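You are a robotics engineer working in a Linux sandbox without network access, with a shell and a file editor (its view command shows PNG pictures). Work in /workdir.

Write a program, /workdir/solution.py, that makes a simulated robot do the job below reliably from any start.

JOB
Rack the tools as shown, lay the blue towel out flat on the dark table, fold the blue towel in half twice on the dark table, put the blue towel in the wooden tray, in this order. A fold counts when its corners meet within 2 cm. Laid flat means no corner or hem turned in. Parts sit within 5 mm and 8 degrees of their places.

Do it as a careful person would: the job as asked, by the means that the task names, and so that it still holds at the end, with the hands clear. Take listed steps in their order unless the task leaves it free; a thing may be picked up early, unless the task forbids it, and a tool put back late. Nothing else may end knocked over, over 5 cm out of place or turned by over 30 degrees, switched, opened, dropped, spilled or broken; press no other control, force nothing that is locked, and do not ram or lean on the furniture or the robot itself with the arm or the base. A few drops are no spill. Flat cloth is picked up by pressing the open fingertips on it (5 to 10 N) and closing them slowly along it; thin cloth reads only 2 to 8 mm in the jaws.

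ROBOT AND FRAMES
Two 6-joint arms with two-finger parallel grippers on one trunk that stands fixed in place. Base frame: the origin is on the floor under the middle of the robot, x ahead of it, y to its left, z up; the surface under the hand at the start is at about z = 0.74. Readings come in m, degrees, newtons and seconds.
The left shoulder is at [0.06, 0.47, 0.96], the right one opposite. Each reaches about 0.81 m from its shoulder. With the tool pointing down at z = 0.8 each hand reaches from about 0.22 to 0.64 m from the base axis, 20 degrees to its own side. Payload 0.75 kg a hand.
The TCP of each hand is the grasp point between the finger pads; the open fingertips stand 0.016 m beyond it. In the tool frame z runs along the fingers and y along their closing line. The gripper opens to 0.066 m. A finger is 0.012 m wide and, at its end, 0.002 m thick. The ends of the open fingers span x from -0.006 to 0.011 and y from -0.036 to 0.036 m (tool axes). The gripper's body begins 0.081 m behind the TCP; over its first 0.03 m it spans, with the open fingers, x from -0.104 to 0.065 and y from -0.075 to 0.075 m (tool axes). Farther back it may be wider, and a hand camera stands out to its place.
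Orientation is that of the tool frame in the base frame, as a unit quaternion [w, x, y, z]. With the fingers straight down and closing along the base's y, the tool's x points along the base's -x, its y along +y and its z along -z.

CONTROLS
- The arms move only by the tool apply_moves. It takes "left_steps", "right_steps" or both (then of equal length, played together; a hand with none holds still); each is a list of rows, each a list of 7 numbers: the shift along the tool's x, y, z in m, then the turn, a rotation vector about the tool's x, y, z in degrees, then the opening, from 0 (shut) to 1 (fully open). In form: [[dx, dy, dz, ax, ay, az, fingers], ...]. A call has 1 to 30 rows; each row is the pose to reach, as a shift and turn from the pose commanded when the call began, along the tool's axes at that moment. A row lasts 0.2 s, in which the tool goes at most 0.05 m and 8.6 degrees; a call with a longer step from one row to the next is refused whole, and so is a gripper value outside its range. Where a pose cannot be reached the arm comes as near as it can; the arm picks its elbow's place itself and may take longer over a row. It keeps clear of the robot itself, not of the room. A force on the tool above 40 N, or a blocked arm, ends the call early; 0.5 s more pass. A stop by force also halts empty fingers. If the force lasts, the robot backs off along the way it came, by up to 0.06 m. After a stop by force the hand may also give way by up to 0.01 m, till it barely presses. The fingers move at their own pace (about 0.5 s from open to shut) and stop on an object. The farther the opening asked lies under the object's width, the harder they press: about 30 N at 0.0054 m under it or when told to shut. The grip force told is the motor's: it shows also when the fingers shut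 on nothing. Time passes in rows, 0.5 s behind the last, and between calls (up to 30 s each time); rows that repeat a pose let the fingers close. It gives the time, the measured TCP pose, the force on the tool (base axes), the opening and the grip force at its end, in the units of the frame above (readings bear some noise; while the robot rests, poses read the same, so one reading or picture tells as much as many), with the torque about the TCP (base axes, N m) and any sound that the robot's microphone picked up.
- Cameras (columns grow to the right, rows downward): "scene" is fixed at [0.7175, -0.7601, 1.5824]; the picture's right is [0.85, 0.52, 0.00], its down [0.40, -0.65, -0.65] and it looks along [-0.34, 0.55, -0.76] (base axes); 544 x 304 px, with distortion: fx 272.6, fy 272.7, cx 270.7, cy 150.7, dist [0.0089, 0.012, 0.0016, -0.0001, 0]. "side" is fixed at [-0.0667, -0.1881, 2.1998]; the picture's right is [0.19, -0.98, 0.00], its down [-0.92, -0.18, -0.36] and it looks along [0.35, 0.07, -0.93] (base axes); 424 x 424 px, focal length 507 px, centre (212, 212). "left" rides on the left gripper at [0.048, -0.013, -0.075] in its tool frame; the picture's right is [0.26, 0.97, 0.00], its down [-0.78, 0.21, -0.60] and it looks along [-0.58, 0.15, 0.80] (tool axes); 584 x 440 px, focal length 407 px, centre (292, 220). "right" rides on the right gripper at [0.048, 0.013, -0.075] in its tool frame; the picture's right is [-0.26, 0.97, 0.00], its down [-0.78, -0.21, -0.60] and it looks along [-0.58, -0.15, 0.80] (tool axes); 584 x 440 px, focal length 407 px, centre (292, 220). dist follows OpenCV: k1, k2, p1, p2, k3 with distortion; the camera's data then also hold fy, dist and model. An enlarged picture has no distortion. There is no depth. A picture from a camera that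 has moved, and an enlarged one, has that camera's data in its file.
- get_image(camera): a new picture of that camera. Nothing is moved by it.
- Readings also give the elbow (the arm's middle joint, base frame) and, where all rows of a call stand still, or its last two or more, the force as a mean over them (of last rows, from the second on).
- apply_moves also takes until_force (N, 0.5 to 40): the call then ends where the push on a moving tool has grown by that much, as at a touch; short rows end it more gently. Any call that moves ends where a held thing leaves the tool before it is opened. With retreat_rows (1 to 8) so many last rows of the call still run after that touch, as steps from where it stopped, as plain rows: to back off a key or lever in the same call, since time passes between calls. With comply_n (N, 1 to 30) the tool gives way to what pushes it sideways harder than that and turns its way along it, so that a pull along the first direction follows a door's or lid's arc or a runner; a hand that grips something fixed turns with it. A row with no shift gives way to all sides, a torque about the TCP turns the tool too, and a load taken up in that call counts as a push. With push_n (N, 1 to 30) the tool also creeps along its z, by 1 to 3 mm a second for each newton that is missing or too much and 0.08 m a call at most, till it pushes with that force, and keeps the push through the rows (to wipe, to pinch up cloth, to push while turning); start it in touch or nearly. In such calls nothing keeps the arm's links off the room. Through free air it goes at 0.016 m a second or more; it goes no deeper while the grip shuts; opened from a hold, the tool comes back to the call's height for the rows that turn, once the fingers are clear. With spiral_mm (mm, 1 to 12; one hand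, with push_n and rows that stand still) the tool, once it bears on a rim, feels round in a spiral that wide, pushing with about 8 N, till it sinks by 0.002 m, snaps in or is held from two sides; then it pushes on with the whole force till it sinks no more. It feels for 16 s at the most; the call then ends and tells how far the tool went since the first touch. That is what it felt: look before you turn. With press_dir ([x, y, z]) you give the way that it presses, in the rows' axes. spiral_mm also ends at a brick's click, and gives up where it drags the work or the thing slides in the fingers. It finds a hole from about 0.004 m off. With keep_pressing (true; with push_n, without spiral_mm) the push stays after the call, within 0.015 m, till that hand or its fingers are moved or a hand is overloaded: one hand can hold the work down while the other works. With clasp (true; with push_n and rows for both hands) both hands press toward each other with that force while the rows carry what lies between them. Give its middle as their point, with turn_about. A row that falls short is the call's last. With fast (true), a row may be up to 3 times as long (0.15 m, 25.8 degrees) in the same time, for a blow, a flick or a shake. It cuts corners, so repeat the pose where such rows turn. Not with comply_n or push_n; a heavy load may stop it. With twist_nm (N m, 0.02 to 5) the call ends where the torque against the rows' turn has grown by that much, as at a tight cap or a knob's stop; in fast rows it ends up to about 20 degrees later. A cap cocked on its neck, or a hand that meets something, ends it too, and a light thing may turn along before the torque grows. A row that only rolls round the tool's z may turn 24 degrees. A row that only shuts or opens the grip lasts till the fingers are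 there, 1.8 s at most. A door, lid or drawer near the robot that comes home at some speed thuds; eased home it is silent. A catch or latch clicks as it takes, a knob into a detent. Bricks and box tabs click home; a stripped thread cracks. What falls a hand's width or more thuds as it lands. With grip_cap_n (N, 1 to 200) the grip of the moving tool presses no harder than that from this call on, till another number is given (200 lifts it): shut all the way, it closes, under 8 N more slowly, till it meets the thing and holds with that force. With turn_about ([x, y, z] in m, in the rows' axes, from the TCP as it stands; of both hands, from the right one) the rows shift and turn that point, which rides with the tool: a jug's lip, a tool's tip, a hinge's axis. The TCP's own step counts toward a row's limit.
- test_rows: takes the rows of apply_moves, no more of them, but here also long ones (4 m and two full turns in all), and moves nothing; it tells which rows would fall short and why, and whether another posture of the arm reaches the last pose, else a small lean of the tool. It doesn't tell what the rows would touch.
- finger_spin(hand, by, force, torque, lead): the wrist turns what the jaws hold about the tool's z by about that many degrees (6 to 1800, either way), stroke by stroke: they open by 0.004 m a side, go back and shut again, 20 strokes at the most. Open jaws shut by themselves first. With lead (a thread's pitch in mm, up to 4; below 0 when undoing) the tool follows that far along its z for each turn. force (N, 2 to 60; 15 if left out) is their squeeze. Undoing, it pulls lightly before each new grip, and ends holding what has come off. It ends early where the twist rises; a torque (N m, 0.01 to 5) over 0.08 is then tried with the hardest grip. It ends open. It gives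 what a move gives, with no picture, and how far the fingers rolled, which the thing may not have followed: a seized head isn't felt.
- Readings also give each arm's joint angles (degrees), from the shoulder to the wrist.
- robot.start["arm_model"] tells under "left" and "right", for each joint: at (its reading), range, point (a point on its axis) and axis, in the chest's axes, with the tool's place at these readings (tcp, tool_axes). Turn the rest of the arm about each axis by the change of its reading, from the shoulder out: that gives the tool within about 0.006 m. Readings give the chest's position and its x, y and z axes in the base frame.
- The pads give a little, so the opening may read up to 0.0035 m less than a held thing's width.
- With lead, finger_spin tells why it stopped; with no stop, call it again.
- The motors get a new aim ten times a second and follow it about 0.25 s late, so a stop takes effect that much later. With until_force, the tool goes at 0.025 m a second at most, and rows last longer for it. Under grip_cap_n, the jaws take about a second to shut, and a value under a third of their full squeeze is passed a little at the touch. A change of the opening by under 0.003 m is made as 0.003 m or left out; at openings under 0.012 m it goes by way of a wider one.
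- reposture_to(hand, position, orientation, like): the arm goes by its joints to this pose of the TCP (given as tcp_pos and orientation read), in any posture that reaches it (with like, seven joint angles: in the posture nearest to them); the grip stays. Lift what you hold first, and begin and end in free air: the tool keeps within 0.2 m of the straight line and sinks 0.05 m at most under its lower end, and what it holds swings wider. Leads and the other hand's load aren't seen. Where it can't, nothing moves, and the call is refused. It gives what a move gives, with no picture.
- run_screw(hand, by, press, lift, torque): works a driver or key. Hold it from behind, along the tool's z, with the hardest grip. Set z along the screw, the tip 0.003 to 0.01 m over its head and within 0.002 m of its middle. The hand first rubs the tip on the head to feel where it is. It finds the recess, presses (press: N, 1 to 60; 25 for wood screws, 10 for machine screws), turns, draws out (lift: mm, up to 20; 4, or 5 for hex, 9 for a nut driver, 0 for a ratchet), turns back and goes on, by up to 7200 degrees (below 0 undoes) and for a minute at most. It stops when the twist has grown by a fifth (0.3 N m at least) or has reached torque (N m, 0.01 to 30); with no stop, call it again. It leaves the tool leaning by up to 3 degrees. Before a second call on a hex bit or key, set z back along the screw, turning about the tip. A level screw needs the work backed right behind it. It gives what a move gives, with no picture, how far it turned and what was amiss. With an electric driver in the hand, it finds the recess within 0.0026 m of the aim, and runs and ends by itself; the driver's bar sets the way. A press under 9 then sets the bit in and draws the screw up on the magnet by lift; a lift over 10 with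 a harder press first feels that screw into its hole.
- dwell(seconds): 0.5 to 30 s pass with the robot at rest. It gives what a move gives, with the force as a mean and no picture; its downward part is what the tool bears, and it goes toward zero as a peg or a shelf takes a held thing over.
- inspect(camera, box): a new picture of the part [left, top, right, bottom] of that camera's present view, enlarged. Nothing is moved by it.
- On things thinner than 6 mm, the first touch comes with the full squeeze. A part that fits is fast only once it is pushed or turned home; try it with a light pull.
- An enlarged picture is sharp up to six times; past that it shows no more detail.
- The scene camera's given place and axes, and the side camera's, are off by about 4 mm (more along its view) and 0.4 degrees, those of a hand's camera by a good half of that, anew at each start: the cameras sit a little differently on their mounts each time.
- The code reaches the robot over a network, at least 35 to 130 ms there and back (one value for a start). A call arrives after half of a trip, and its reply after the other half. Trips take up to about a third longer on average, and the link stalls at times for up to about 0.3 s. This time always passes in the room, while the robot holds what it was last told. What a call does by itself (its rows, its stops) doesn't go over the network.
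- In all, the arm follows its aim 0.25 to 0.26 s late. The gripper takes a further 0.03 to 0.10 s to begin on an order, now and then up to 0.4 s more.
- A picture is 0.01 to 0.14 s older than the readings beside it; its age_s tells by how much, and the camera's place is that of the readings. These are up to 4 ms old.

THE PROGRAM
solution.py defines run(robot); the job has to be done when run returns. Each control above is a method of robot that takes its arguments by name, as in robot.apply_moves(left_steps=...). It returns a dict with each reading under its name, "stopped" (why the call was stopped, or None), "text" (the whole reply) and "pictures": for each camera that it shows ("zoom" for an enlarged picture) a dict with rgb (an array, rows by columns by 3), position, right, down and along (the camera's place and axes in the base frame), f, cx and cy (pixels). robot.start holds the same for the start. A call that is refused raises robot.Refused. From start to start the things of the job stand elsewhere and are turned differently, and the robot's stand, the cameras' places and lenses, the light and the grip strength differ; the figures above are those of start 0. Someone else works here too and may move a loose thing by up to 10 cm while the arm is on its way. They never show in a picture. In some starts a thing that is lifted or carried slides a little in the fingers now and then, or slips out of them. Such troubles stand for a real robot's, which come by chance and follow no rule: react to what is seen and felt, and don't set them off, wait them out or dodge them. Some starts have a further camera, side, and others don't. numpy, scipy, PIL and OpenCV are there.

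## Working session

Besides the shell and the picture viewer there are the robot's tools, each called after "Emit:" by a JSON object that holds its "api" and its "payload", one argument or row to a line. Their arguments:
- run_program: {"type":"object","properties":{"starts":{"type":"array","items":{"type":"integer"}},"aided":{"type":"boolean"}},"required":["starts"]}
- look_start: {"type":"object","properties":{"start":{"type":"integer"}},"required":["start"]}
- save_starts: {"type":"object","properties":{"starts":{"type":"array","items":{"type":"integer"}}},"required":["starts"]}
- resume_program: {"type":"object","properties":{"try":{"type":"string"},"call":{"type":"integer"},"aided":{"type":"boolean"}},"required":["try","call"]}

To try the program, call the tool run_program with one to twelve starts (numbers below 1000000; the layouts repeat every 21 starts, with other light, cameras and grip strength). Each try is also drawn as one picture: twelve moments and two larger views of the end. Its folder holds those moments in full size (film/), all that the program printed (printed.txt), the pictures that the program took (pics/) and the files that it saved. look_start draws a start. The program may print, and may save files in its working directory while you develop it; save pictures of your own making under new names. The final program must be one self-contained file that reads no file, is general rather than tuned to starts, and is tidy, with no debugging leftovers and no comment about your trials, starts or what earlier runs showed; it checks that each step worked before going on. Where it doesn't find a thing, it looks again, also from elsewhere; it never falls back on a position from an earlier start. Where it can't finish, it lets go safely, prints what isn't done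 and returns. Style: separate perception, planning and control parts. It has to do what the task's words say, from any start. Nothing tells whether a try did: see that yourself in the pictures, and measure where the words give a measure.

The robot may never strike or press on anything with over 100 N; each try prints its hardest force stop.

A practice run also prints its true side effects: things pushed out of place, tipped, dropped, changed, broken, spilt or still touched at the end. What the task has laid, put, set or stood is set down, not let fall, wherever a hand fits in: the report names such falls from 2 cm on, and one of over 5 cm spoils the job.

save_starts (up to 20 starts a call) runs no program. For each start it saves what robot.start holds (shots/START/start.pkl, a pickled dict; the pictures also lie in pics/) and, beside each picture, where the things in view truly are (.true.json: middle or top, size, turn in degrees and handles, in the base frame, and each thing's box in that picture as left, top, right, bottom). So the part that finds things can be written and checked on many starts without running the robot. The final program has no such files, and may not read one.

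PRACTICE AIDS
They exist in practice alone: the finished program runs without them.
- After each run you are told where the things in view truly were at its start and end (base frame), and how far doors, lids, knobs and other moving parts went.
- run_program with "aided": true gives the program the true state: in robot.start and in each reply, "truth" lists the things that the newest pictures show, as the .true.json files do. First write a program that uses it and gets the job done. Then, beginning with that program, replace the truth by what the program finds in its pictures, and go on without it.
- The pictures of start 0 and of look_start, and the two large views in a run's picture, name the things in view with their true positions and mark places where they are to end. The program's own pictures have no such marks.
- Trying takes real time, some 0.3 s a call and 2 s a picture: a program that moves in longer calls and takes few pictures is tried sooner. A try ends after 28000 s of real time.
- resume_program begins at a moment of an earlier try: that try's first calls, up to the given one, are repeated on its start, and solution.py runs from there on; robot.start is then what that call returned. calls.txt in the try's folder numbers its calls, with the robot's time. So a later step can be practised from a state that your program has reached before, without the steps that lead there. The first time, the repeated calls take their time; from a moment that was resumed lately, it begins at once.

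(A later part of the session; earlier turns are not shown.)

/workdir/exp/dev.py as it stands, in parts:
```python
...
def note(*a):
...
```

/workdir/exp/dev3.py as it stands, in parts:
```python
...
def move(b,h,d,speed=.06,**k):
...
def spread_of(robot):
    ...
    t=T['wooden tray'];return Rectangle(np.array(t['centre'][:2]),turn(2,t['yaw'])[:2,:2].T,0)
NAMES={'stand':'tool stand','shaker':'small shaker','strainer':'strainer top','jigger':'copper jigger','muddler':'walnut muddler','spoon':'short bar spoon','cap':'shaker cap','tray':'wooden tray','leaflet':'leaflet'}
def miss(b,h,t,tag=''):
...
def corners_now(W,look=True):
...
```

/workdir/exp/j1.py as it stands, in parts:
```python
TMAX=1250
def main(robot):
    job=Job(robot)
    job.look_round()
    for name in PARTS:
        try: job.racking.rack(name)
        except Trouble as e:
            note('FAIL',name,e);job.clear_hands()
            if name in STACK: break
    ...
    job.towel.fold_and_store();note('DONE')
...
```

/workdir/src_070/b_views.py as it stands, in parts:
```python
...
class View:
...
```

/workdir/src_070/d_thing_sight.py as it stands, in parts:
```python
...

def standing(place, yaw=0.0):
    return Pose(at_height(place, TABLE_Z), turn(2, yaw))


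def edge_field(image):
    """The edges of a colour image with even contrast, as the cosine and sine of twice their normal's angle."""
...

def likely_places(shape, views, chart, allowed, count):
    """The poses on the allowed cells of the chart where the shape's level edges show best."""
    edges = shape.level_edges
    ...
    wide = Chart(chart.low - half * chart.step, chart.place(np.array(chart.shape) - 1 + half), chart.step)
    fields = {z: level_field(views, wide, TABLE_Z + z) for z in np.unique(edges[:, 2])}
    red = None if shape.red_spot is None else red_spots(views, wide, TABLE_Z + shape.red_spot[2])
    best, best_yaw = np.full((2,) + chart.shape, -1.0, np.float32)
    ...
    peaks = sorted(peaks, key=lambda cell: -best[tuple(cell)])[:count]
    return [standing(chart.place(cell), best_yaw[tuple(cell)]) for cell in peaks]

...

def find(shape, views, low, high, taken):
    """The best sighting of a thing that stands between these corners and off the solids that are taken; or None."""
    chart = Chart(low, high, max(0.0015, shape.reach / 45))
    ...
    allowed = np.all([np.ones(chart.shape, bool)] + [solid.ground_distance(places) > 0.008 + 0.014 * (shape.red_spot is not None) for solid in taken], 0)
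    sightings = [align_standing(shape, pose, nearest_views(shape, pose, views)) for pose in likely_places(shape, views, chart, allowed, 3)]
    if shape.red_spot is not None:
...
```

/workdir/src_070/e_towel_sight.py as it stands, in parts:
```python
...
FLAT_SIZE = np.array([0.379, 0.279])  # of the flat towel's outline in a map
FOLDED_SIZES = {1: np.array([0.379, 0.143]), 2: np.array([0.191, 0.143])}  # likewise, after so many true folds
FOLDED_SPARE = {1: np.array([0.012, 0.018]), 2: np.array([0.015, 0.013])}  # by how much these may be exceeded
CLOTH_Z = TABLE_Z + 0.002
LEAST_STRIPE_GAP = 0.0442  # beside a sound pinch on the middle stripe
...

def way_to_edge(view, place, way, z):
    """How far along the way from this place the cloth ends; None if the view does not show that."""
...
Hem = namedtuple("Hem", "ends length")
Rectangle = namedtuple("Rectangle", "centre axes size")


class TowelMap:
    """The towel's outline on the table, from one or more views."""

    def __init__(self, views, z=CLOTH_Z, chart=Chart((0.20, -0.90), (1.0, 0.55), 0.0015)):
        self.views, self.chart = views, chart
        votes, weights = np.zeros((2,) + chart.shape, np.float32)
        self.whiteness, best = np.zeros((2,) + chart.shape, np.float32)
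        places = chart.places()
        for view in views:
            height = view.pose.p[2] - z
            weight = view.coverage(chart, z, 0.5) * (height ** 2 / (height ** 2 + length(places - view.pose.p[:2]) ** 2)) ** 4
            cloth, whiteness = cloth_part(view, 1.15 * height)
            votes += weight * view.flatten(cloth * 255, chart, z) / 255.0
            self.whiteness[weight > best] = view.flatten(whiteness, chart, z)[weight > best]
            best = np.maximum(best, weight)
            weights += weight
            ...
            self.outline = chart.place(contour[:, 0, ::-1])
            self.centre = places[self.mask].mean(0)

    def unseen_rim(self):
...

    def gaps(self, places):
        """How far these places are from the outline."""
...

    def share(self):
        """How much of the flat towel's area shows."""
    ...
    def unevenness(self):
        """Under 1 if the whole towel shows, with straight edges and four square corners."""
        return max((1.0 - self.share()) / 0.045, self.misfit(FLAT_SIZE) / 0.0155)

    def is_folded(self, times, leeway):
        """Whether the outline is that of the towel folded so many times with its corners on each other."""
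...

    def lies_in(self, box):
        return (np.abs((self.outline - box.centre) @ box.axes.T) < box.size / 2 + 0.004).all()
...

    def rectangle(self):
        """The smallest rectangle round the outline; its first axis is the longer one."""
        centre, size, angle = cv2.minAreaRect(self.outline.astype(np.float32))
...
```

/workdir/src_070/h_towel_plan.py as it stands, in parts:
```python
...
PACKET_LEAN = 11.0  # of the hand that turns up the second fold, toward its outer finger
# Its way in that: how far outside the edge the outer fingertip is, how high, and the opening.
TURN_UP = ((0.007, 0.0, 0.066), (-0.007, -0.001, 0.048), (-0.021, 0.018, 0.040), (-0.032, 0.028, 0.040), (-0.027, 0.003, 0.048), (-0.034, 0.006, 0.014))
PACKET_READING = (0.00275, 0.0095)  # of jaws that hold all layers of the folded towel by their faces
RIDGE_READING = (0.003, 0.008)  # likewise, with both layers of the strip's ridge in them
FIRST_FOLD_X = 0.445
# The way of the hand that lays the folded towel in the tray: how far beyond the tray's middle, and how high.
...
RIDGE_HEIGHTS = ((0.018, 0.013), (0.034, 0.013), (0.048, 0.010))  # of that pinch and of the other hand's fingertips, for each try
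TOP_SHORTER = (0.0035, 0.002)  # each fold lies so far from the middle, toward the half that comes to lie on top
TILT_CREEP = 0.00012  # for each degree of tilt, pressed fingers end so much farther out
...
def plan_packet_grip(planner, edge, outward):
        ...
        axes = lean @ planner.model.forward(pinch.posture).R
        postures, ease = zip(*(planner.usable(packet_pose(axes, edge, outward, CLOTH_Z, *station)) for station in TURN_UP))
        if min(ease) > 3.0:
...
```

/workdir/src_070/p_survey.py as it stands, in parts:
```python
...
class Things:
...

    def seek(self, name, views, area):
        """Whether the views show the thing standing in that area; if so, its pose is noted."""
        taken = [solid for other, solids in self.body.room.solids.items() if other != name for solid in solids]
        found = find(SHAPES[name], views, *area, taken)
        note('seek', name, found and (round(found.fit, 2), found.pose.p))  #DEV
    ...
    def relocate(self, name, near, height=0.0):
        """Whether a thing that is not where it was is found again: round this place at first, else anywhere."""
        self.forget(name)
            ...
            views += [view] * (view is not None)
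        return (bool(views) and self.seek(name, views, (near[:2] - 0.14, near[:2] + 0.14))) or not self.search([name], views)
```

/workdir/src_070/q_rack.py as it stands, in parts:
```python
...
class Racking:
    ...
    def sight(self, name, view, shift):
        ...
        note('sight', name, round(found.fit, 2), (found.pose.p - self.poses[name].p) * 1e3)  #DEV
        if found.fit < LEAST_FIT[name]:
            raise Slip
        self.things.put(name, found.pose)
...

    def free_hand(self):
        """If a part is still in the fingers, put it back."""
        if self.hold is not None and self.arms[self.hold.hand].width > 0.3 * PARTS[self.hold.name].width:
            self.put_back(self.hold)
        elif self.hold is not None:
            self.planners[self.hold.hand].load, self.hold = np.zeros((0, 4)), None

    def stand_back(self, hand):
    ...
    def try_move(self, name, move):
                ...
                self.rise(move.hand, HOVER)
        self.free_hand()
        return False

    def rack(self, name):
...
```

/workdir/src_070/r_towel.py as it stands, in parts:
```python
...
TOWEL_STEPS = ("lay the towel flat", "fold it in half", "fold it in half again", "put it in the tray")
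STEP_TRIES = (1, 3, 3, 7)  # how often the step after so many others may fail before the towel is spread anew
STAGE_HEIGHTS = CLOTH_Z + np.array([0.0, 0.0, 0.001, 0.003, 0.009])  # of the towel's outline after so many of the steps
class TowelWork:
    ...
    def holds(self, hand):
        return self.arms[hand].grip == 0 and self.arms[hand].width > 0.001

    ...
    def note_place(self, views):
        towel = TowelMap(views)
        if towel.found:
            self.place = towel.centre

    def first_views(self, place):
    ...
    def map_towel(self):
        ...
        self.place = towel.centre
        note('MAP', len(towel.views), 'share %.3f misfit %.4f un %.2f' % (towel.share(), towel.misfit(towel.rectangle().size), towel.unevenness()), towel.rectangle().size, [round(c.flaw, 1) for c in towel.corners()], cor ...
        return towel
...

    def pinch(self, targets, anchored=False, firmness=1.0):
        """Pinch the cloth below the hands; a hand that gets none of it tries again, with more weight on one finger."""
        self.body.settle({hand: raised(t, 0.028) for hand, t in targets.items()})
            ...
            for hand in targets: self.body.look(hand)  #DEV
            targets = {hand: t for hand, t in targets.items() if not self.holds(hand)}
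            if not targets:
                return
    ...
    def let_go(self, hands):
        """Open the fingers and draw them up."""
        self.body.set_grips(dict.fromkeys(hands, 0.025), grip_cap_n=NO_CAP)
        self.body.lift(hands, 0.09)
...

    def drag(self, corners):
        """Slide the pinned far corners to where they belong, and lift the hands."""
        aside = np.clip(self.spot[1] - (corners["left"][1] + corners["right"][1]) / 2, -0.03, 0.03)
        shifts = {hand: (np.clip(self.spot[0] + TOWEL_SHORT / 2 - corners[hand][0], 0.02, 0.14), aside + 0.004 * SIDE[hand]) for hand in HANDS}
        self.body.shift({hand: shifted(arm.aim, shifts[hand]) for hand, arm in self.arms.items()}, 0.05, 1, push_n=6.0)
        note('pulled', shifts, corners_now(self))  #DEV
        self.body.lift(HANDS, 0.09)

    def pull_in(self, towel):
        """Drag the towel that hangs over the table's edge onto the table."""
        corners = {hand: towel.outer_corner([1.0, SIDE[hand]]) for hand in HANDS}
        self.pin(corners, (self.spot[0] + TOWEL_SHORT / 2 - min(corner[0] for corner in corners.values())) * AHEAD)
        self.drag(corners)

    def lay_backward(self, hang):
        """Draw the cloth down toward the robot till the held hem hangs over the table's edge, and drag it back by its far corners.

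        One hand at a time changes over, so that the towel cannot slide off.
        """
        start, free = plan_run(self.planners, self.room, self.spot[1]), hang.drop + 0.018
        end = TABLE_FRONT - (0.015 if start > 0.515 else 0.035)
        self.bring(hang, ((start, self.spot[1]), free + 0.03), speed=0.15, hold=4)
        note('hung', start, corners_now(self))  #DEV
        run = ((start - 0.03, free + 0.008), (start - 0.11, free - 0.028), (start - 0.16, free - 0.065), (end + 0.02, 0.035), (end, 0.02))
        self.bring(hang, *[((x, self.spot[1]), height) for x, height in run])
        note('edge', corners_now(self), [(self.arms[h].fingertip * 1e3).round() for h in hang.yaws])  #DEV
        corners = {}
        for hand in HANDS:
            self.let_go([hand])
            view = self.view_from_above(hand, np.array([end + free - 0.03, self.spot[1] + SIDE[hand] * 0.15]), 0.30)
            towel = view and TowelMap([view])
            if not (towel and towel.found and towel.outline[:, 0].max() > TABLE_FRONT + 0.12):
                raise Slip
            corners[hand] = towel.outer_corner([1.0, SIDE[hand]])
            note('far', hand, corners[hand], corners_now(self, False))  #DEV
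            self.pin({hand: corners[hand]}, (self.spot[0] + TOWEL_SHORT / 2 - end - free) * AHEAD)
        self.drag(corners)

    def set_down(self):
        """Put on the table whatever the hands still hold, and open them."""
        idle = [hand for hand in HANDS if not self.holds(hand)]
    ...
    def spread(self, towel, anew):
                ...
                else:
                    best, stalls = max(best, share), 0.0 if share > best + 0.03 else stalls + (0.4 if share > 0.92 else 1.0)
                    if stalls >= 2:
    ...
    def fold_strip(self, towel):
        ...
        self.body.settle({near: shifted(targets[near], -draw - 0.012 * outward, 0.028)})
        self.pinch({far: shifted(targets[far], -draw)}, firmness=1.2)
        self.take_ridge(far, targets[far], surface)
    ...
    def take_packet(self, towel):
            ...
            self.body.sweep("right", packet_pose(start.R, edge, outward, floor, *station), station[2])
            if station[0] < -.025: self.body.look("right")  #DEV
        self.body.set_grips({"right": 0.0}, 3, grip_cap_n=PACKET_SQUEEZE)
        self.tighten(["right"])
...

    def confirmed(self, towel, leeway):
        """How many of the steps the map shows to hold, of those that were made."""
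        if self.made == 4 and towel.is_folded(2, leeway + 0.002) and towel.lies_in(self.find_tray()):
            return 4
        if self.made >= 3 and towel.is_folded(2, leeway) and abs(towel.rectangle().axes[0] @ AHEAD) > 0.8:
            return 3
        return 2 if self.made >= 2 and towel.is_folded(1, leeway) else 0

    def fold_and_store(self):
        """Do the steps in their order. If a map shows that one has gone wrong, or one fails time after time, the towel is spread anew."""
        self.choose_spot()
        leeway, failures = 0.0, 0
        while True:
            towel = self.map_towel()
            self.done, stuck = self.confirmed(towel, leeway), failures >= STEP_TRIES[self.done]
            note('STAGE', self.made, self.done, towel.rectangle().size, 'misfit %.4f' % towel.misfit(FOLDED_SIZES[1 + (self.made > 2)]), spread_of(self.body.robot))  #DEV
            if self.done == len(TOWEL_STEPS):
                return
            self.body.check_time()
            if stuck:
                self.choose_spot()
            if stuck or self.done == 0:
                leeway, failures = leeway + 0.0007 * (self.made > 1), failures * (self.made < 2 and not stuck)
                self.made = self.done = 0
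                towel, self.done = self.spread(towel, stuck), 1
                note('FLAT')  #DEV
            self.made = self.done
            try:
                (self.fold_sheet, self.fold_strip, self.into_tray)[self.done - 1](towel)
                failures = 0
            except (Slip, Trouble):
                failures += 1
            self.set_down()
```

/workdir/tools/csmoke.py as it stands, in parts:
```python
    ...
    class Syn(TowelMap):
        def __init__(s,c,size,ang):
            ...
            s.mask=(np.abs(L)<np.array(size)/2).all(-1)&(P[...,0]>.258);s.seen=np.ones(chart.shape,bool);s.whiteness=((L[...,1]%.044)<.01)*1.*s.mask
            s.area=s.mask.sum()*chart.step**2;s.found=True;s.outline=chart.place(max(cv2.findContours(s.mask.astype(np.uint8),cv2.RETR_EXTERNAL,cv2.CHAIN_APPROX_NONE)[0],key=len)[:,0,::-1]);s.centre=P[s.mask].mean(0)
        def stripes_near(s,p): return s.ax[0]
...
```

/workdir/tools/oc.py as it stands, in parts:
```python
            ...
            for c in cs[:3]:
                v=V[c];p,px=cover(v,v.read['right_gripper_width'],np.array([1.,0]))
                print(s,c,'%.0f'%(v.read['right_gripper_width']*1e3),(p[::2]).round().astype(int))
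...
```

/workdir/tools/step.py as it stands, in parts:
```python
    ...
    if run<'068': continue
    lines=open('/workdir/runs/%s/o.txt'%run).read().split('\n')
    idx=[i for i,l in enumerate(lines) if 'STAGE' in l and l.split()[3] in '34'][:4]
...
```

```bash
cd /workdir; tools/e.sh <<'EOF'
E='src/e_towel_sight.py'
sub(E,'''FOLDED_SIZES = {1: np.array([0.379, 0.143]), 2: np.array([0.191, 0.143])}  # likewise, after so many true folds
FOLDED_SPARE = {1: np.array([0.012, 0.018]), 2: np.array([0.015, 0.013])}  # by how much these may be exceeded
''','''FOLD_BAND = 0.02  # so much next to the last fold is left out when the folded towel is measured, since it may be rumpled
FOLDED_SIZES = {1: np.array([0.379, 0.123]), 2: np.array([0.171, 0.143])}  # of the rest, after so many true folds
FOLDED_SPARE = 0.0135  # by how much these may be exceeded
FOLDED_MISFITS = {1: 0.023, 2: 0.0185}  # how far that outline may be from a rectangle
''')
sub(E,'''def way_to_edge(''','''def cloth_on_finger(view, opening, outward):
    """Whether cloth stands up against the end of the outer finger, which is otherwise as dark as the rest of it."""
    up, ahead = np.meshgrid(np.arange(0.009, 0.046, 0.002), (0.001, 0.003, 0.005), indexing="ij")
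    aside = np.full_like(up, np.sign(view.tool.R[:2, 1] @ outward) * (opening / 2 + 0.0005))
    spots = view.tool.p + (FINGERTIP + np.stack([ahead, aside, -up], -1)) @ view.tool.R.T
    blue = view.sample(view.rgb[..., 2].astype(np.float32), view.project(spots)[0])
    note('finger %.1f' % (np.median(blue[up < 0.018]) / np.percentile(blue[up > 0.030], 25)), blue.mean(1).round().astype(int).tolist())  #DEV
    return np.median(blue[up < 0.018]) > 2.6 * np.percentile(blue[up > 0.030], 25)


def covers(view, low, high):
    """Whether the towel lies on nearly all that the view shows of the table between these corners."""
    spots = at_height(Chart(low, high, 0.005).places(), CLOTH_Z)
    cloth = view.sample(cloth_part(view, length(view.pose.p - spots).mean())[0], view.project(spots)[0])[view.sees(spots)]
    note('covers %.2f of %d' % (cloth.sum() / max(len(cloth), 1), len(cloth)))  #DEV
    return cloth.sum() >= 0.8 * len(cloth)


def way_to_edge(''')
sub(E,'''Rectangle = namedtuple("Rectangle", "centre axes size")

''','''Rectangle = namedtuple("Rectangle", "centre axes size")


def rectangle_round(outline):
    """The smallest rectangle round the outline; its first axis is the longer one."""
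    centre, size, angle = cv2.minAreaRect(outline.astype(np.float32))
    if size[0] < size[1]:
        size, angle = size[::-1], angle + 90.0
    return Rectangle(np.array(centre), turn(2, angle)[:2, :2].T, np.array(size))


def misfit(outline, size):
    """How far the outline is from being a rectangle of this size, the longer side first."""
    box = rectangle_round(outline)
    rim = box.centre + (square_rim(21) * box.size) @ box.axes
    return max(np.abs(box.size - size).max(), length(rim[:, None] - outline).min(-1).max())

''')
s=open(E).read()
a=s.index('    def gaps(self, places):');b=s.index('    def share(self):');s=s[:a]+s[b:]
a=s.index('\n    def rectangle(self):');s=s[:a]+'\n\n'
a=s.index('    def is_folded(self');b=s.index('    def lies_in(')
s=s[:a]+'''    def shows_short_layer(self, end, way):
        """Whether the edge of a layer runs across the cloth well inside its end, from which this way leads inward."""
        depth, slant, side = np.meshgrid(np.arange(0.017, 0.08, 0.0005), np.arange(-0.3, 0.31, 0.025), np.linspace(-0.045, 0.045, 46), indexing="ij")
        spots = at_height(end + (depth + slant * side)[..., None] * way + side[..., None] * across(way), self.z + 0.004)
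        view = max(self.views, key=lambda v: v.sees(spots[::10, ::6, ::5]).mean())
        shade = view.sample(np.log(cv2.GaussianBlur(view.rgb.astype(np.float32), (0, 0), 0.7).sum(-1) + 20.0), view.project(spots)[0])
        inside = view.sees(spots) & (self.chart.sample(cv2.erode(self.mask.astype(np.uint8), disc(3)), spots) > 0.5)
        note('layer %.3f' % np.median(np.abs(shade[4:] - shade[:-4]) * inside[4:] * inside[:-4], -1).max())  #DEV
        return np.median(np.abs(shade[4:] - shade[:-4]) * inside[4:] * inside[:-4], -1).max() > 0.06

    def is_folded(self, times, fold, leeway):
        """Whether the towel is folded so many times with its corners on each other, and with the last fold about that way."""
        (centre, axes, size), crossing = self.box, 2 - times
        way = axes[crossing] * np.sign(axes[crossing] @ fold)
        line = centre + (size[crossing] / 2 - 0.05) * way + np.outer(np.linspace(-0.35, 0.35, 7) * size[1 - crossing], across(way))
        limit = np.median([self.edge_from(place, way) @ way for place in line]) - FOLD_BAND
        rest = self.outline - np.outer(np.maximum(self.outline @ way - limit, 0.0), way)
        note('folded', times, ((rectangle_round(rest).size - FOLDED_SIZES[times]) * 1e3).round(), round(misfit(rest, FOLDED_SIZES[times]) * 1e3))  #DEV
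        return (way @ fold > 0.8 and (rectangle_round(rest).size - FOLDED_SIZES[times]).max() < FOLDED_SPARE + leeway
                and misfit(rest, FOLDED_SIZES[times]) < FOLDED_MISFITS[times] + leeway
                and not (times == 2 and self.shows_short_layer(centre - (size[0] / 2 - leeway) * way, way)))

'''+s[b:]
s=s.replace('self.misfit(FLAT_SIZE)','misfit(self.outline, FLAT_SIZE)').replace('self.views, self.chart = views, chart','self.views, self.z, self.chart = views, z, chart')
s=s.replace('''            self.centre = places[self.mask].mean(0)
''','''            self.centre, self.box = places[self.mask].mean(0), rectangle_round(self.outline)
''')
open(E,'w').write(s)

H='src/h_towel_plan.py'
sub(H,'''# Its way in that: how far outside the edge the outer fingertip is, how high, and the opening.
TURN_UP = ((0.007, 0.0, 0.066), (-0.007, -0.001, 0.048), (-0.021, 0.018, 0.040), (-0.032, 0.028, 0.040), (-0.027, 0.003, 0.048), (-0.034, 0.006, 0.014))
''','''# Its way in that, and in closing in on the fold: how far outside the edge the outer fingertip is, how high, and the opening.
TURN_UP = ((0.007, 0.0, 0.066), (-0.007, -0.001, 0.048), (-0.021, 0.018, 0.040), (-0.032, 0.028, 0.040), (-0.022, 0.017, 0.050), (-0.018, 0.003, 0.055))
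CLOSE_IN = ((-0.028, 0.003, 0.046), (-0.034, 0.006, 0.014))
''')
sub(H,'for station in TURN_UP))','for station in TURN_UP + CLOSE_IN))')
sub(H,'TOP_SHORTER = (0.0035, 0.002)','TOP_SHORTER = (0.005, 0.0035)')
sub(H,'''FIRST_FOLD_X''','''LEAST_DOUBLE_PLEAT = 0.0024  # the reading of a pinch that has both layers of the strip
FIRST_FOLD_X''')

R='src/r_towel.py'
s=open(R).read()
s=s.replace('towel.misfit(towel.rectangle().size)','misfit(towel.outline, towel.box.size)').replace('towel.rectangle()','towel.box')
open(R,'w').write(s)
sub(R,'''            if towel.found:
                break
        else:''','''            if towel.share() > 0.04:
                break
        else:''')
sub(R,'''    def pinch(self, targets, anchored=False, firmness=1.0):
        """Pinch the cloth below the hands; a hand that gets none of it tries again, with more weight on one finger."""''','''    def pinch(self, targets, anchored=False, firmness=1.0, least=LEAST_PLEAT):
        """Pinch the cloth below the hands; a hand that gets too little of it tries again, with more weight on one finger."""''')
sub(R,'if not self.holds(hand)}\n            if not targets:','if self.arms[hand].width < least or not self.holds(hand)}\n            if not targets:')
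sub(R,'self.arms[hand].width > 0.001','self.arms[hand].width > LEAST_PLEAT')
sub(H,'''LEAST_DOUBLE_PLEAT = 0.0024  # the reading of a pinch that has both layers of the strip''','''LEAST_PLEAT, LEAST_DOUBLE_PLEAT = 0.001, 0.0024  # the readings of a pinch that has any cloth, and both layers of the strip''')
sub(R,'firmness=1.2)','firmness=1.2, least=LEAST_DOUBLE_PLEAT)')
sub(R,'self.body.set_grips(dict.fromkeys(hands, 0.025), grip_cap_n=NO_CAP)','self.body.set_grips({hand: max(self.arms[hand].grip, 0.025) for hand in hands}, grip_cap_n=NO_CAP)')
s=open(R).read()
a=s.index('    def drag(self, corners):');b=s.index('    def set_down(self):')
s=s[:a]+'''    def drag(self, corners):
        """Slide the pinned far corners to where they belong, and lift the hands."""
        aside = np.clip(self.spot[1] - np.mean([corner[1] - SIDE[hand] * TOWEL_LONG / 2 for hand, corner in corners.items()]), -0.03, 0.03)
        shifts = {hand: (np.clip(self.spot[0] + TOWEL_SHORT / 2 - corner[0], 0.02, 0.14), aside + 0.004 * SIDE[hand]) for hand, corner in corners.items()}
        self.body.shift({hand: shifted(self.arms[hand].aim, shift) for hand, shift in shifts.items()}, 0.05, 1, push_n=6.0)
        note('pulled', shifts, corners_now(self))  #DEV
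        self.body.lift(corners, 0.09)

    def pull_in(self, towel):
        """Drag the towel that hangs over the table's edge onto the table."""
        corners = {hand: towel.outer_corner([1.0, SIDE[hand]]) for hand in HANDS}
        self.pin(corners, (self.spot[0] + TOWEL_SHORT / 2 - min(corner[0] for corner in corners.values())) * AHEAD)
        self.drag(corners)

    def far_corner(self, hand, edge):
        """The far corner on the hand's side of the towel, whose far edge is about that far out."""
        view = self.view_from_above(hand, np.array([edge - 0.03, self.spot[1] + SIDE[hand] * 0.15]), 0.30)
        towel = view and TowelMap([view])
        if not (towel and towel.found and towel.outline[:, 0].max() > TABLE_FRONT + 0.12):
            raise Slip
        return towel.outer_corner([1.0, SIDE[hand]])

    def lay_backward(self, hang):
        """Draw the cloth down toward the robot till the held hem hangs over the table's edge, and drag it back by its far corners.

        One hand at a time changes over, so that the towel cannot slide off. If it is still doubled, it is laid forward instead.
        """
        y, free = self.spot[1], hang.drop + 0.018
        start = plan_run(self.planners, self.room, y)
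        end = TABLE_FRONT - (0.015 if start > 0.515 else 0.035)
        self.bring(hang, ((start, y), free + 0.03), speed=0.15, hold=4)
        note('hung', start, corners_now(self))  #DEV
        run = ((start - 0.03, free + 0.008), (start - 0.11, free - 0.028), (start - 0.16, free - 0.065), (end + 0.02, 0.035), (end, 0.02))
        self.bring(hang, *[((x, y), height) for x, height in run])
        note('edge', corners_now(self), [(self.arms[h].fingertip * 1e3).round() for h in hang.yaws])  #DEV
        if not covers(self.body.look("scene"), (TABLE_FRONT + 0.04, y - 0.14), (TABLE_FRONT + 0.18, y + 0.14)):
            self.lay_forward(hang, self.spot + 0.10 * AHEAD)
            return
        pinned = {}
        with suppress(Slip):
            for hand in HANDS:
                self.let_go([hand])
                corner = self.far_corner(hand, end + free)
                note('far', hand, corner, corners_now(self, False))  #DEV
                self.pin({hand: corner}, (self.spot[0] + TOWEL_SHORT / 2 - end - free) * AHEAD)
                pinned[hand] = corner
        if pinned:
            self.drag(pinned)

'''+s[b:]
a=s.index('    def confirmed(self, towel, leeway):')
s=s[:a]+'''    def confirmed(self, towel, leeway):
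        """How many of the steps the map shows to hold, of those that were made."""
        if self.made == 4 and towel.is_folded(2, -LEFTWARD, leeway) and towel.lies_in(self.find_tray()):
            return 4
        if self.made >= 3 and towel.is_folded(2, AHEAD, leeway):
            return 3
        if self.made >= 2 and towel.is_folded(1, AHEAD, leeway):
            return 2
        return int(self.made == 1 and towel.unevenness() <= 1.0)

    def fold_and_store(self):
        """Do the steps in their order. If a map shows that one has gone wrong, or one fails time after time, the towel is spread anew."""
        steps = {1: self.fold_sheet, 2: self.fold_strip, 3: self.into_tray}
        leeway, failures = 0.0, 0
        self.choose_spot()
        while True:
            towel = self.map_towel()
            self.done = self.confirmed(towel, leeway)
            note('STAGE', self.made, self.done, towel.box.size, spread_of(self.body.robot))  #DEV
            if self.done == len(TOWEL_STEPS):
                return
            self.body.check_time()
            stuck = self.done in steps and failures >= STEP_TRIES[self.done]
            if stuck:
                self.choose_spot()
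            if stuck or self.done == 0:
                leeway += 0.0007 * (self.made > 1)
                self.made = self.done = failures = 0
                towel, self.done = self.spread(towel, stuck), 1
                note('FLAT')  #DEV
            self.made = self.done
            try:
                steps[self.done](towel)
                failures = 0
            except (Slip, Trouble):
                failures += 1
            self.set_down()


'''
open(R,'w').write(s)
sub(R,'STEP_TRIES = (1, 3, 3, 7)','STEP_TRIES = {1: 3, 2: 3, 3: 7}')
sub(R,'(0.4 if share > 0.92 else 1.0)','(0.7 if share > 0.92 else 1.0)')
sub(R,'''            if station[0] < -.025: self.body.look("right")  #DEV
''','''            if station[0] < -.017 and station != TURN_UP[2]: self.body.look("right")  #DEV
        for station in CLOSE_IN:
            self.body.sweep("right", packet_pose(start.R, edge, outward, floor, *station), station[2])
            if not cloth_on_finger(self.body.look("right"), arm.width, outward):
                self.body.set_grips({"right": CLOSE_IN[0][2]}, 3)
                raise Slip
''')

D='src/d_thing_sight.py'
sub(D,'''def standing(place, yaw=0.0):
    return Pose(at_height(place, TABLE_Z), turn(2, yaw))


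''','')
sub(D,'''def likely_places(shape, views, chart, allowed, count):
    """The poses on the allowed cells of the chart where the shape's level edges show best."""''','''def likely_places(shape, views, chart, floor, allowed, count):
    """The poses on this floor, on the allowed cells of the chart, where the shape's level edges show best."""''')
sub(D,'level_field(views, wide, TABLE_Z + z)','level_field(views, wide, floor + z)')
sub(D,'red_spots(views, wide, TABLE_Z + shape.red_spot[2])','red_spots(views, wide, floor + shape.red_spot[2])')
sub(D,'[standing(chart.place(cell), best_yaw[tuple(cell)]) for cell in peaks]','[Pose(at_height(chart.place(cell), floor), turn(2, best_yaw[tuple(cell)])) for cell in peaks]')
sub(D,'''def find(shape, views, low, high, taken):
    """The best sighting of a thing that stands between these corners and off the solids that are taken; or None."""''','''def find(shape, views, low, high, floor, taken):
    """The best sighting of a thing that stands on this floor, between these corners and off the solids that are taken; or None."""''')
sub(D,'likely_places(shape, views, chart, allowed, 3)','likely_places(shape, views, chart, floor, allowed, 3)')
P='src/p_survey.py'
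sub(P,'''    def seek(self, name, views, area):
        """Whether the views show the thing standing in that area; if so, its pose is noted."""
        taken = [solid for other, solids in self.body.room.solids.items() if other != name for solid in solids]
        found = find(SHAPES[name], views, *area, taken)''','''    def seek(self, name, views, area, floor=TABLE_Z):
        """Whether the views show the thing standing in that area; if so, its pose is noted."""
        taken = [solid for other, solids in self.body.room.solids.items() if other != name for solid in solids if solid.top > floor + 0.001]
        found = find(SHAPES[name], views, *area, floor, taken)''')
sub(P,'''        """Whether a thing that is not where it was is found again: round this place at first, else anywhere."""''','''        """Whether a thing that is not where it was is found again: round this place at first, also on the stand, else anywhere."""''')
sub(P,'''        return (bool(views) and self.seek(name, views, (near[:2] - 0.14, near[:2] + 0.14))) or not self.search([name], views)''','''        grounds = [((near[:2] - 0.14, near[:2] + 0.14), TABLE_Z)]
        if name in HOLES and length((self.poses["stand"].p - near)[:2]) < 0.15:
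            rim = self.body.room.solids["stand"][0].rim()
            grounds.append(((rim.min(0), rim.max(0)), TABLE_Z + STAND_TOP))
        return any(self.seek(name, views, *ground) for ground in grounds if views) or not self.search([name], views)''')
Q='src/q_rack.py'
sub(Q,'''        if found.fit < LEAST_FIT[name]:
            raise Slip''','''        if found.fit < min(LEAST_FIT[name], 0.3):
            raise Slip''')
sub(Q,'''    def free_hand(self):
        """If a part is still in the fingers, put it back."""
        if self.hold is not None and self.arms[self.hold.hand].width > 0.3 * PARTS[self.hold.name].width:
            self.put_back(self.hold)
        elif self.hold is not None:
            self.planners[self.hold.hand].load, self.hold = np.zeros((0, 4)), None
''','''    def has_lost_part(self):
        return self.hold is not None and self.arms[self.hold.hand].width < 0.3 * PARTS[self.hold.name].width

    def free_hand(self):
        """If a part is still in the fingers, put it back."""
        if self.has_lost_part():
            self.let_go(self.hold)
        elif self.hold is not None:
            self.put_back(self.hold)
''')
sub(Q,'''        self.free_hand()
        return False
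''','''        may_have_fallen_in = self.has_lost_part() and not PARTS[name].clicks
        self.free_hand()
        return may_have_fallen_in and self.is_seated(name, move.hand)
''')
EOF
grep -n "standing(" src/*.py exp/dev*.py tools/rsmoke.py tools/fake.py | grep -v align_standing; sed -i 's/s.centre=P\[s.mask\].mean(0)/s.centre=P[s.mask].mean(0);s.box=rectangle_round(s.outline)/; s/g\[.stripe_gap.\]=lambda v:1/g["stripe_gap"]=lambda v:1;g["cloth_on_finger"]=lambda *a:True;g["covers"]=lambda *a:not os.environ.get("UNCOV");g["LEAST_DOUBLE_PLEAT"]=0/' tools/csmoke.py; tools/build.sh exp/j1.py; cat tools/story.py | cut -c1-200; cat tools/rsmoke.py | cut -c1-250
```

```text
tools/rsmoke.py:13:        if t: s.put(name,standing(t['centre'][:2],t['yaw']))
import sys,re,glob
# story.py run [starts]: one line a start
for d in sorted(glob.glob('/workdir/runs/%s_start*'%sys.argv[1]),key=lambda d:int(d.split('start')[1])):
    s=d.split('start')[1]
    if sys.argv[2:] and s not in sys.argv[2:]: continue
    out=[];last=''
    for l in open(d+'/o.txt'):
        m=re.match(r'\[(\d+) (\d+)s\] (.*)',l)
        if not m: continue
        n,t,x=m.groups()
        if x.startswith('MAP'): f=x.split();last='%s:%.0f'%(n,float(f[3])*100)+('/%s'%f[7] if float(f[3])>.88 else '');out.append(last)
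        elif x.startswith('STAGE'):
            f=re.sub(r'[\[\]]',' ',x).split()
            if f[1]!='0': out.append('<%s>%s %.0fx%.0f %s>'%(f[1],f[2],float(f[3])*1e3,float(f[4])*1e3,'%s,%s'%(f[6],f[8]) if f[1]=='2' else 'max'+f[-1]))
        elif x.startswith('tip'): out.append('t')
        elif x.startswith('hung 0'): out.append('H')
        elif x.startswith(('FLAT','DONE')): out.append(x.split()[0]+'@'+t)
        elif x.startswith(('LOST','TROUBLE','REFUSED','no pinch','no hold','Traceback','SLIP','FAIL')): out.append(x[:14].upper().replace(' ','_'))
        elif x.startswith('== RACK'): out.append(x.split()[2][:3])
    print(s,' '.join(out))
import sys,os,traceback
from fake import Fake
from lay import things
import numpy as np
for n in map(int,sys.argv[1:]):
    d=f'/tmp/smoke_start{n}';os.makedirs(d,exist_ok=True);os.chdir(d)
    g={'__name__':'sol'};exec(compile(open('/workdir/solution.py').read(),'solution.py','exec'),g);globals().update({k:v for k,v in g.items() if k not in ('__name__','sys','os','n')})
    for k in ('told','seated','offset','corners'): g[k]=lambda *a:''
    g['align_standing']=g['align_end']=lambda s,p,*a,**k:Sighting(p,.9);g['align_held']=lambda s,h,*a:Sighting(h,.9);g['calibrate']=lambda *a:0;g['free_width']=lambda v:.8;g['hashlib_key']=lambda r:'999999'
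    F=Fake(n);F.truth={};F.inspect=lambda camera,box:{'pictures':{'zoom':F.get_image(camera)['pictures'][camera]}};T=things(n%21);T.update(things(n%21+21) if n%21<19 else {})
    def seek(s,name,views,area):
        t=T.get(NAMES[name])
        if t: s.put(name,standing(t['centre'][:2],t['yaw']))
        return True
    Things.seek=seek;job=Job(F);job.look_round();K=job.racking;cnt=[0]
    s0=Body.sink
    def sink(s,h,goal,force,beyond=0.):
        r=s0(s,h,goal,force,beyond)
        if beyond==.01:
            cnt[0]+=1
            if cnt[0]<=7: return PARTS[K.hold.name].depth,False
            return 0.,True
        return 0.,False
    Body.sink=sink
    for name in PARTS:
        F.thick=PARTS[name].width;K.rack(name);print(name,round(F.t))
    job.clear_hands();print(job.undone())
```

```bash
cd /workdir; tools/e.sh <<'EOF'
Q='src/q_rack.py'
sub(Q,'''        may_have_fallen_in = self.has_lost_part() and not PARTS[name].clicks
''','''        over_seat = length((self.arms[move.hand].pose.p - seat_of(name, self.poses).p)[:2]) < 0.04
        may_have_fallen_in = self.has_lost_part() and over_seat and not PARTS[name].clicks
''')
EOF
sed -i "s/standing(t\['centre'\]\[:2\],t\['yaw'\])/Pose(at_height(t['centre'][:2],TABLE_Z),turn(2,t['yaw']))/; s/def seek(s,name,views,area):/def seek(s,name,views,area,floor=0):/" tools/rsmoke.py; tools/build.sh exp/j1.py; cd tools; cat > t71.py <<'EOF'
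from lib import *
import builtins
note=lambda *a: print('   ',*a)
L,M,V=allviews('070_start118');T=truth(L,True)
vs=[V[c] for c in sorted(V) if 188<=c<=192];print([v.call for v in vs],T['copper jigger']['centre'])
st=[t for k,t in T.items() if 'stand' in k and 'yaw' in t][0];sp=Pose(at_height(st['centre'][:2],TABLE_Z),turn(2,st['yaw']));so=solids_of(SHAPES['stand'],sp);rim=so[0].rim()
for name in ('jigger','muddler','shaker'):
    f=find(SHAPES[name],vs,rim.min(0),rim.max(0),TABLE_Z+STAND_TOP,[s for s in so if s.top>TABLE_Z+STAND_TOP+.001]);print(name,f.fit,f.pose.p)
for run in ('070_start113','070_start115','070_start116','070_start117','070_start121','070_start122','070_start114'):
    lines=open('/workdir/runs/%s/o.txt'%run).read().split('\n');L,M,V=allviews(run)
    for i in [i for i,l in enumerate(lines) if 'STAGE' in l and l.split()[3] in '234']:
        m=[l for l in lines[:i] if ' MAP ' in l][-1];n=int(m[1:].split()[0]);k=int(m.split()[3]);made=int(lines[i].split()[3])
        t=TowelMap([V[c] for c in sorted(V) if c<=n][-k:],STAGE_HEIGHTS[made]);note=lambda *a:0
        print(run[-3:],made,t.is_folded(1+(made>2),AHEAD if made<4 else -LEFTWARD,0.),lines[i][lines[i].index('D01'):])
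    for l in lines:
        if 'scooped' in l:
            n=int(l[1:].split()[0]);cs=[c for c in sorted(V) if n-9<=c<=n and V[c].cam=='right'][-3:-1];note=lambda *a:print(a[0],end=' ')
            print([cloth_on_finger(V[c],V[c].read['right_gripper_width'],AHEAD) for c in cs])
EOF
python t71.py 2>&1 | cut -c1-150; (time python csmoke.py 3 11) 2>&1 | cut -c1-400 | tail -8; UNCOV=1 ONLY="near far w+" python csmoke.py 5 2>&1 | cut -c1-300 | tail -4; python rsmoke.py 4 2>&1 | tail -8 | cut -c1-200
```

```text
[190, 192] [0.606, 0.133, 0.808]
jigger 0.5119170046513992 [0.6003 0.1269 0.772 ]
muddler 0.09910145627503852 [0.5729 0.1257 0.772 ]
shaker 0.3896710164156904 [0.5596 0.17   0.772 ]
Traceback (most recent call last):
  File "/workdir/tools/t71.py", line 14, in <module>
    print(run[-3:],made,t.is_folded(1+(made>2),AHEAD if made<4 else -LEFTWARD,0.),lines[i][lines[i].index('D01'):])
                        ~~~~~~~~~~~^^^^^^^^^^^^^^^^^^^^^^^^^^^^^^^^^^^^^^^^^^^^^^
  File "/workdir/src/e_towel_sight.py", line 282, in is_folded
    note('folded', times, ((rectangle_round(rest).size - FOLDED_SIZES[times]) * 1e3).round(), round(misfit(rest, FOLDED_SIZES[times]) * 1e3))  #DEV
    ^^^^
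NameError: name 'note' is not defined. Did you mean: 'None'?
3 [0.415 0.055] crowd 0.19 [ 0.48 -0.03] cover 1.000 map 6 gap 48 dbl 68 gap 108 w+ 60 gap 54 w- 58 gap 69 near 56 gap 76 far 55 gap 105 pull 16 gap 125 f1 32 gap 69 f2 61 gap 7 intray 70 gap 106 t+ 43 gap 146 t- 39 gap 147 []
11 [ 0.415 -0.11 ] crowd 0.15 [ 0.48 -0.08] cover 1.000 map 5 gap 71 dbl 68 gap 166 w+ 57 gap 131 w- 58 gap 131 near 56 gap 75 far 55 gap 131 pull 16 gap 124 f1 32 gap 70 f2 61 gap 20 intray 70 gap 117 t+ 42 gap 264 t- 39 gap 269 []

real	0m12.920s
user	0m12.739s
sys	0m0.130s
5 [ 0.415 -0.03 ] crowd 0.00 [ 0.48 -0.08] w+ 43 gap 76 near 43 gap 76 far 41 gap 88 []
shaker 235
strainer 265
cap 293
jigger 322
muddler 356
spoon 395
['lay the towel flat', 'fold it in half', 'fold it in half again', 'put it in the tray']
```

```bash
cd /workdir/tools; sed -i 's/^note=lambda \*a: print.*/builtins.note=lambda *a:0/; s/;note=lambda \*a:0$//; s/;note=lambda \*a:print(a\[0\],end=. .)//' t71.py; cat >> t71.py <<'EOF'
L,M,V=allviews('070_start118');vs=[V[190],V[192]]
f=find(SHAPES['jigger'],vs,rim.min(0),rim.max(0),TABLE_Z+STAND_TOP,[]);print([fit_of(SHAPES['jigger'],f.pose,[v]) for v in vs],[(v.cam,v.sees(outline_of(SHAPES['jigger'],f.pose)).mean()) for v in vs])
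print([align_standing(SHAPES['jigger'],f.pose,[v]) .fit for v in vs]);print(align(SHAPES['jigger'],f.pose,vs,(.003,.003,.003,3,3,0)))
EOF
python t71.py 2>&1 | cut -c1-150 | tail -42
```

```text
[190, 192] [0.606, 0.133, 0.808]
jigger 0.5119170046513992 [0.6003 0.1269 0.772 ]
muddler 0.09910145627503852 [0.5729 0.1257 0.772 ]
shaker 0.3896710164156904 [0.5596 0.17   0.772 ]
113 2 True D01 2 D23 14 D03 369 D12 376 max 377
113 3 True D01 4 D23 16 D03 19 D12 7 max 23
113 4 True D01 5 D23 6 D03 9 D12 5 max 10
[np.True_, np.True_]
115 2 True D01 6 D23 9 D03 372 D12 374 max 378
115 3 True D01 8 D23 11 D03 11 D12 5 max 16
115 3 True D01 8 D23 11 D03 10 D12 5 max 16
115 4 False D01 37 D23 4 D03 23 D12 17 max 37
[np.False_, np.False_]
[np.False_, np.False_]
116 2 True D01 3 D23 10 D03 370 D12 375 max 375
116 3 True D01 9 D23 10 D03 15 D12 2 max 15
116 4 False D01 14 D23 38 D03 29 D12 14 max 38
[np.False_, np.False_]
117 2 True D01 3 D23 11 D03 371 D12 374 max 376
117 3 True D01 12 D23 12 D03 16 D12 3 max 16
117 4 False D01 5 D23 44 D03 35 D12 8 max 44
[np.False_, np.False_]
121 2 True D01 10 D23 16 D03 373 D12 370 max 374
121 3 True D01 12 D23 16 D03 4 D12 17 max 17
122 2 True D01 7 D23 6 D03 371 D12 373 max 377
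122 3 True D01 10 D23 21 D03 20 D12 3 max 21
122 4 True D01 18 D23 2 D03 13 D12 4 max 18
[np.True_, np.True_]
114 2 True D01 6 D23 6 D03 372 D12 373 max 374
114 3 True D01 5 D23 19 D03 8 D12 16 max 19
114 4 True D01 14 D23 12 D03 6 D12 21 max 21
[np.True_, np.True_]
[np.float64(0.6124325920353477), np.float64(0.3547655261744672)] [('left', np.float64(1.0)), ('left', np.float64(1.0))]
[np.float64(0.6201492887215092), np.float64(0.3635380062432176)]
Sighting(pose=Pose(p=array([0.6003, 0.1278, 0.7712]), R=array([[ 0.9999,  0.0002,  0.0134],
       [ 0.0002,  0.9996, -0.0275],
       [-0.0134,  0.0275,  0.9995]])), fit=np.float64(0.5564421671696151))
```

```bash
cd /workdir; tools/e.sh <<'EOF'
sub('src/p_survey.py','found.fit < LEAST_FIT[name]:\n            return False','found.fit < LEAST_FIT[name] * (1.0 if floor == TABLE_Z else 0.8):\n            return False')
EOF
python tools/st2.py | cut -c1-150; for r in 068 069 070; do grep -n "TOP_SHORTER = " $(ls -d runs/${r}_* | head -1)/solution.py | cut -c1-60; done
```

```text
068_start101 left strip top short [-3. -6.] x [ 3. -2.  2. 57.] out [ 3. -1.  1. 12.] max 60
068_start102 right strip top short [-1.  3.] x [ 1. -1.  1.  6.] out [6. 0. 0. 3.] max 9
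068_start103 right strip top short [  0. -21.] x [42. -2.  2. 37.] out [138.  28. -28. 140.] max 172
068_start104 left strip top short [0. 1.] x [ 8. -0.  0.  6.] out [ 8.  1. -1.  4.] max 12
068_start105 right strip top short [-6. -1.] x [ 1. -1.  1.  9.] out [ 2.  2. -2. 10.] max 15
068_start105 right strip top short [ 5. -2.] x [ 6. -1.  1. 48.] out [-2.  4. -4. -4.] max 50
068_start108 left strip top short [-2. -5.] x [-2.  0. -0. 80.] out [  4.  -1.   1. -57.] max 101
068_start110 right strip top short [-3. -3.] x [ 4. -2.  2. 80.] out [  6.   2.  -2. -60.] max 103
068_start111 left strip top short [ 0. -1.] x [ 2. -2.  2.  8.] out [ 4. -0.  0. -0.] max 12
069_start102 right strip top short [-2. -4.] x [-1. -2.  2.  8.] out [-2.  1. -1.  0.] max 10
069_start105 right strip top short [-20.  -2.] x [ 8.  0. -0. 20.] out [10.  0. -0. 30.] max 37
069_start110 right strip top short [-2. -1.] x [18.  0. -0. 12.] out [19. -2.  2.  9.] max 28
070_start113 left strip top short [-1.  1.] x [ 1. -2.  2. 17.] out [-1. -3.  3.  9.] max 23
070_start114 right strip top short [-3. -5.] x [ 0.  0.  0. 13.] out [ 6.  4. -4. 10.] max 19
070_start115 right strip top short [-4. -7.] x [-2. -2.  2.  8.] out [ 6. -2.  2. 10.] max 16
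070_start116 right strip top short [-3. -2.] x [ 2. -0.  0.  6.] out [ 0. -0.  0.  6.] max 15
070_start117 right strip top short [-2.  0.] x [ 4. -2.  2.  8.] out [ 2.  0. -0.  8.] max 16
070_start120 left strip top short [-3. -5.] x [ 16.  16. -16.   4.] out [ 26.  24. -24.  -0.] max 60
070_start120 right strip top short [-4. -3.] x [ 6. -0.  0.  4.] out [13.  0.  0.  5.] max 15
070_start121 right strip top short [-3.  6.] x [ 2.  0. -0. 12.] out [ 3.  2. -2.  8.] max 17
070_start122 left strip top short [-4. -2.] x [-2. -1.  1. 16.] out [ 9.  1. -1. 13.] max 21
strip -2.0 6.874912586856874
[[ 2. -1.  1. 12.]
 [ 6.  0. -0.  8.]]
1293:TOP_SHORTER = (0.0035, 0.002)  # each fold lies so far 
1293:TOP_SHORTER = (0.0035, 0.002)  # each fold lies so far 
1303:TOP_SHORTER = (0.0035, 0.002)  # each fold lies so far 
```

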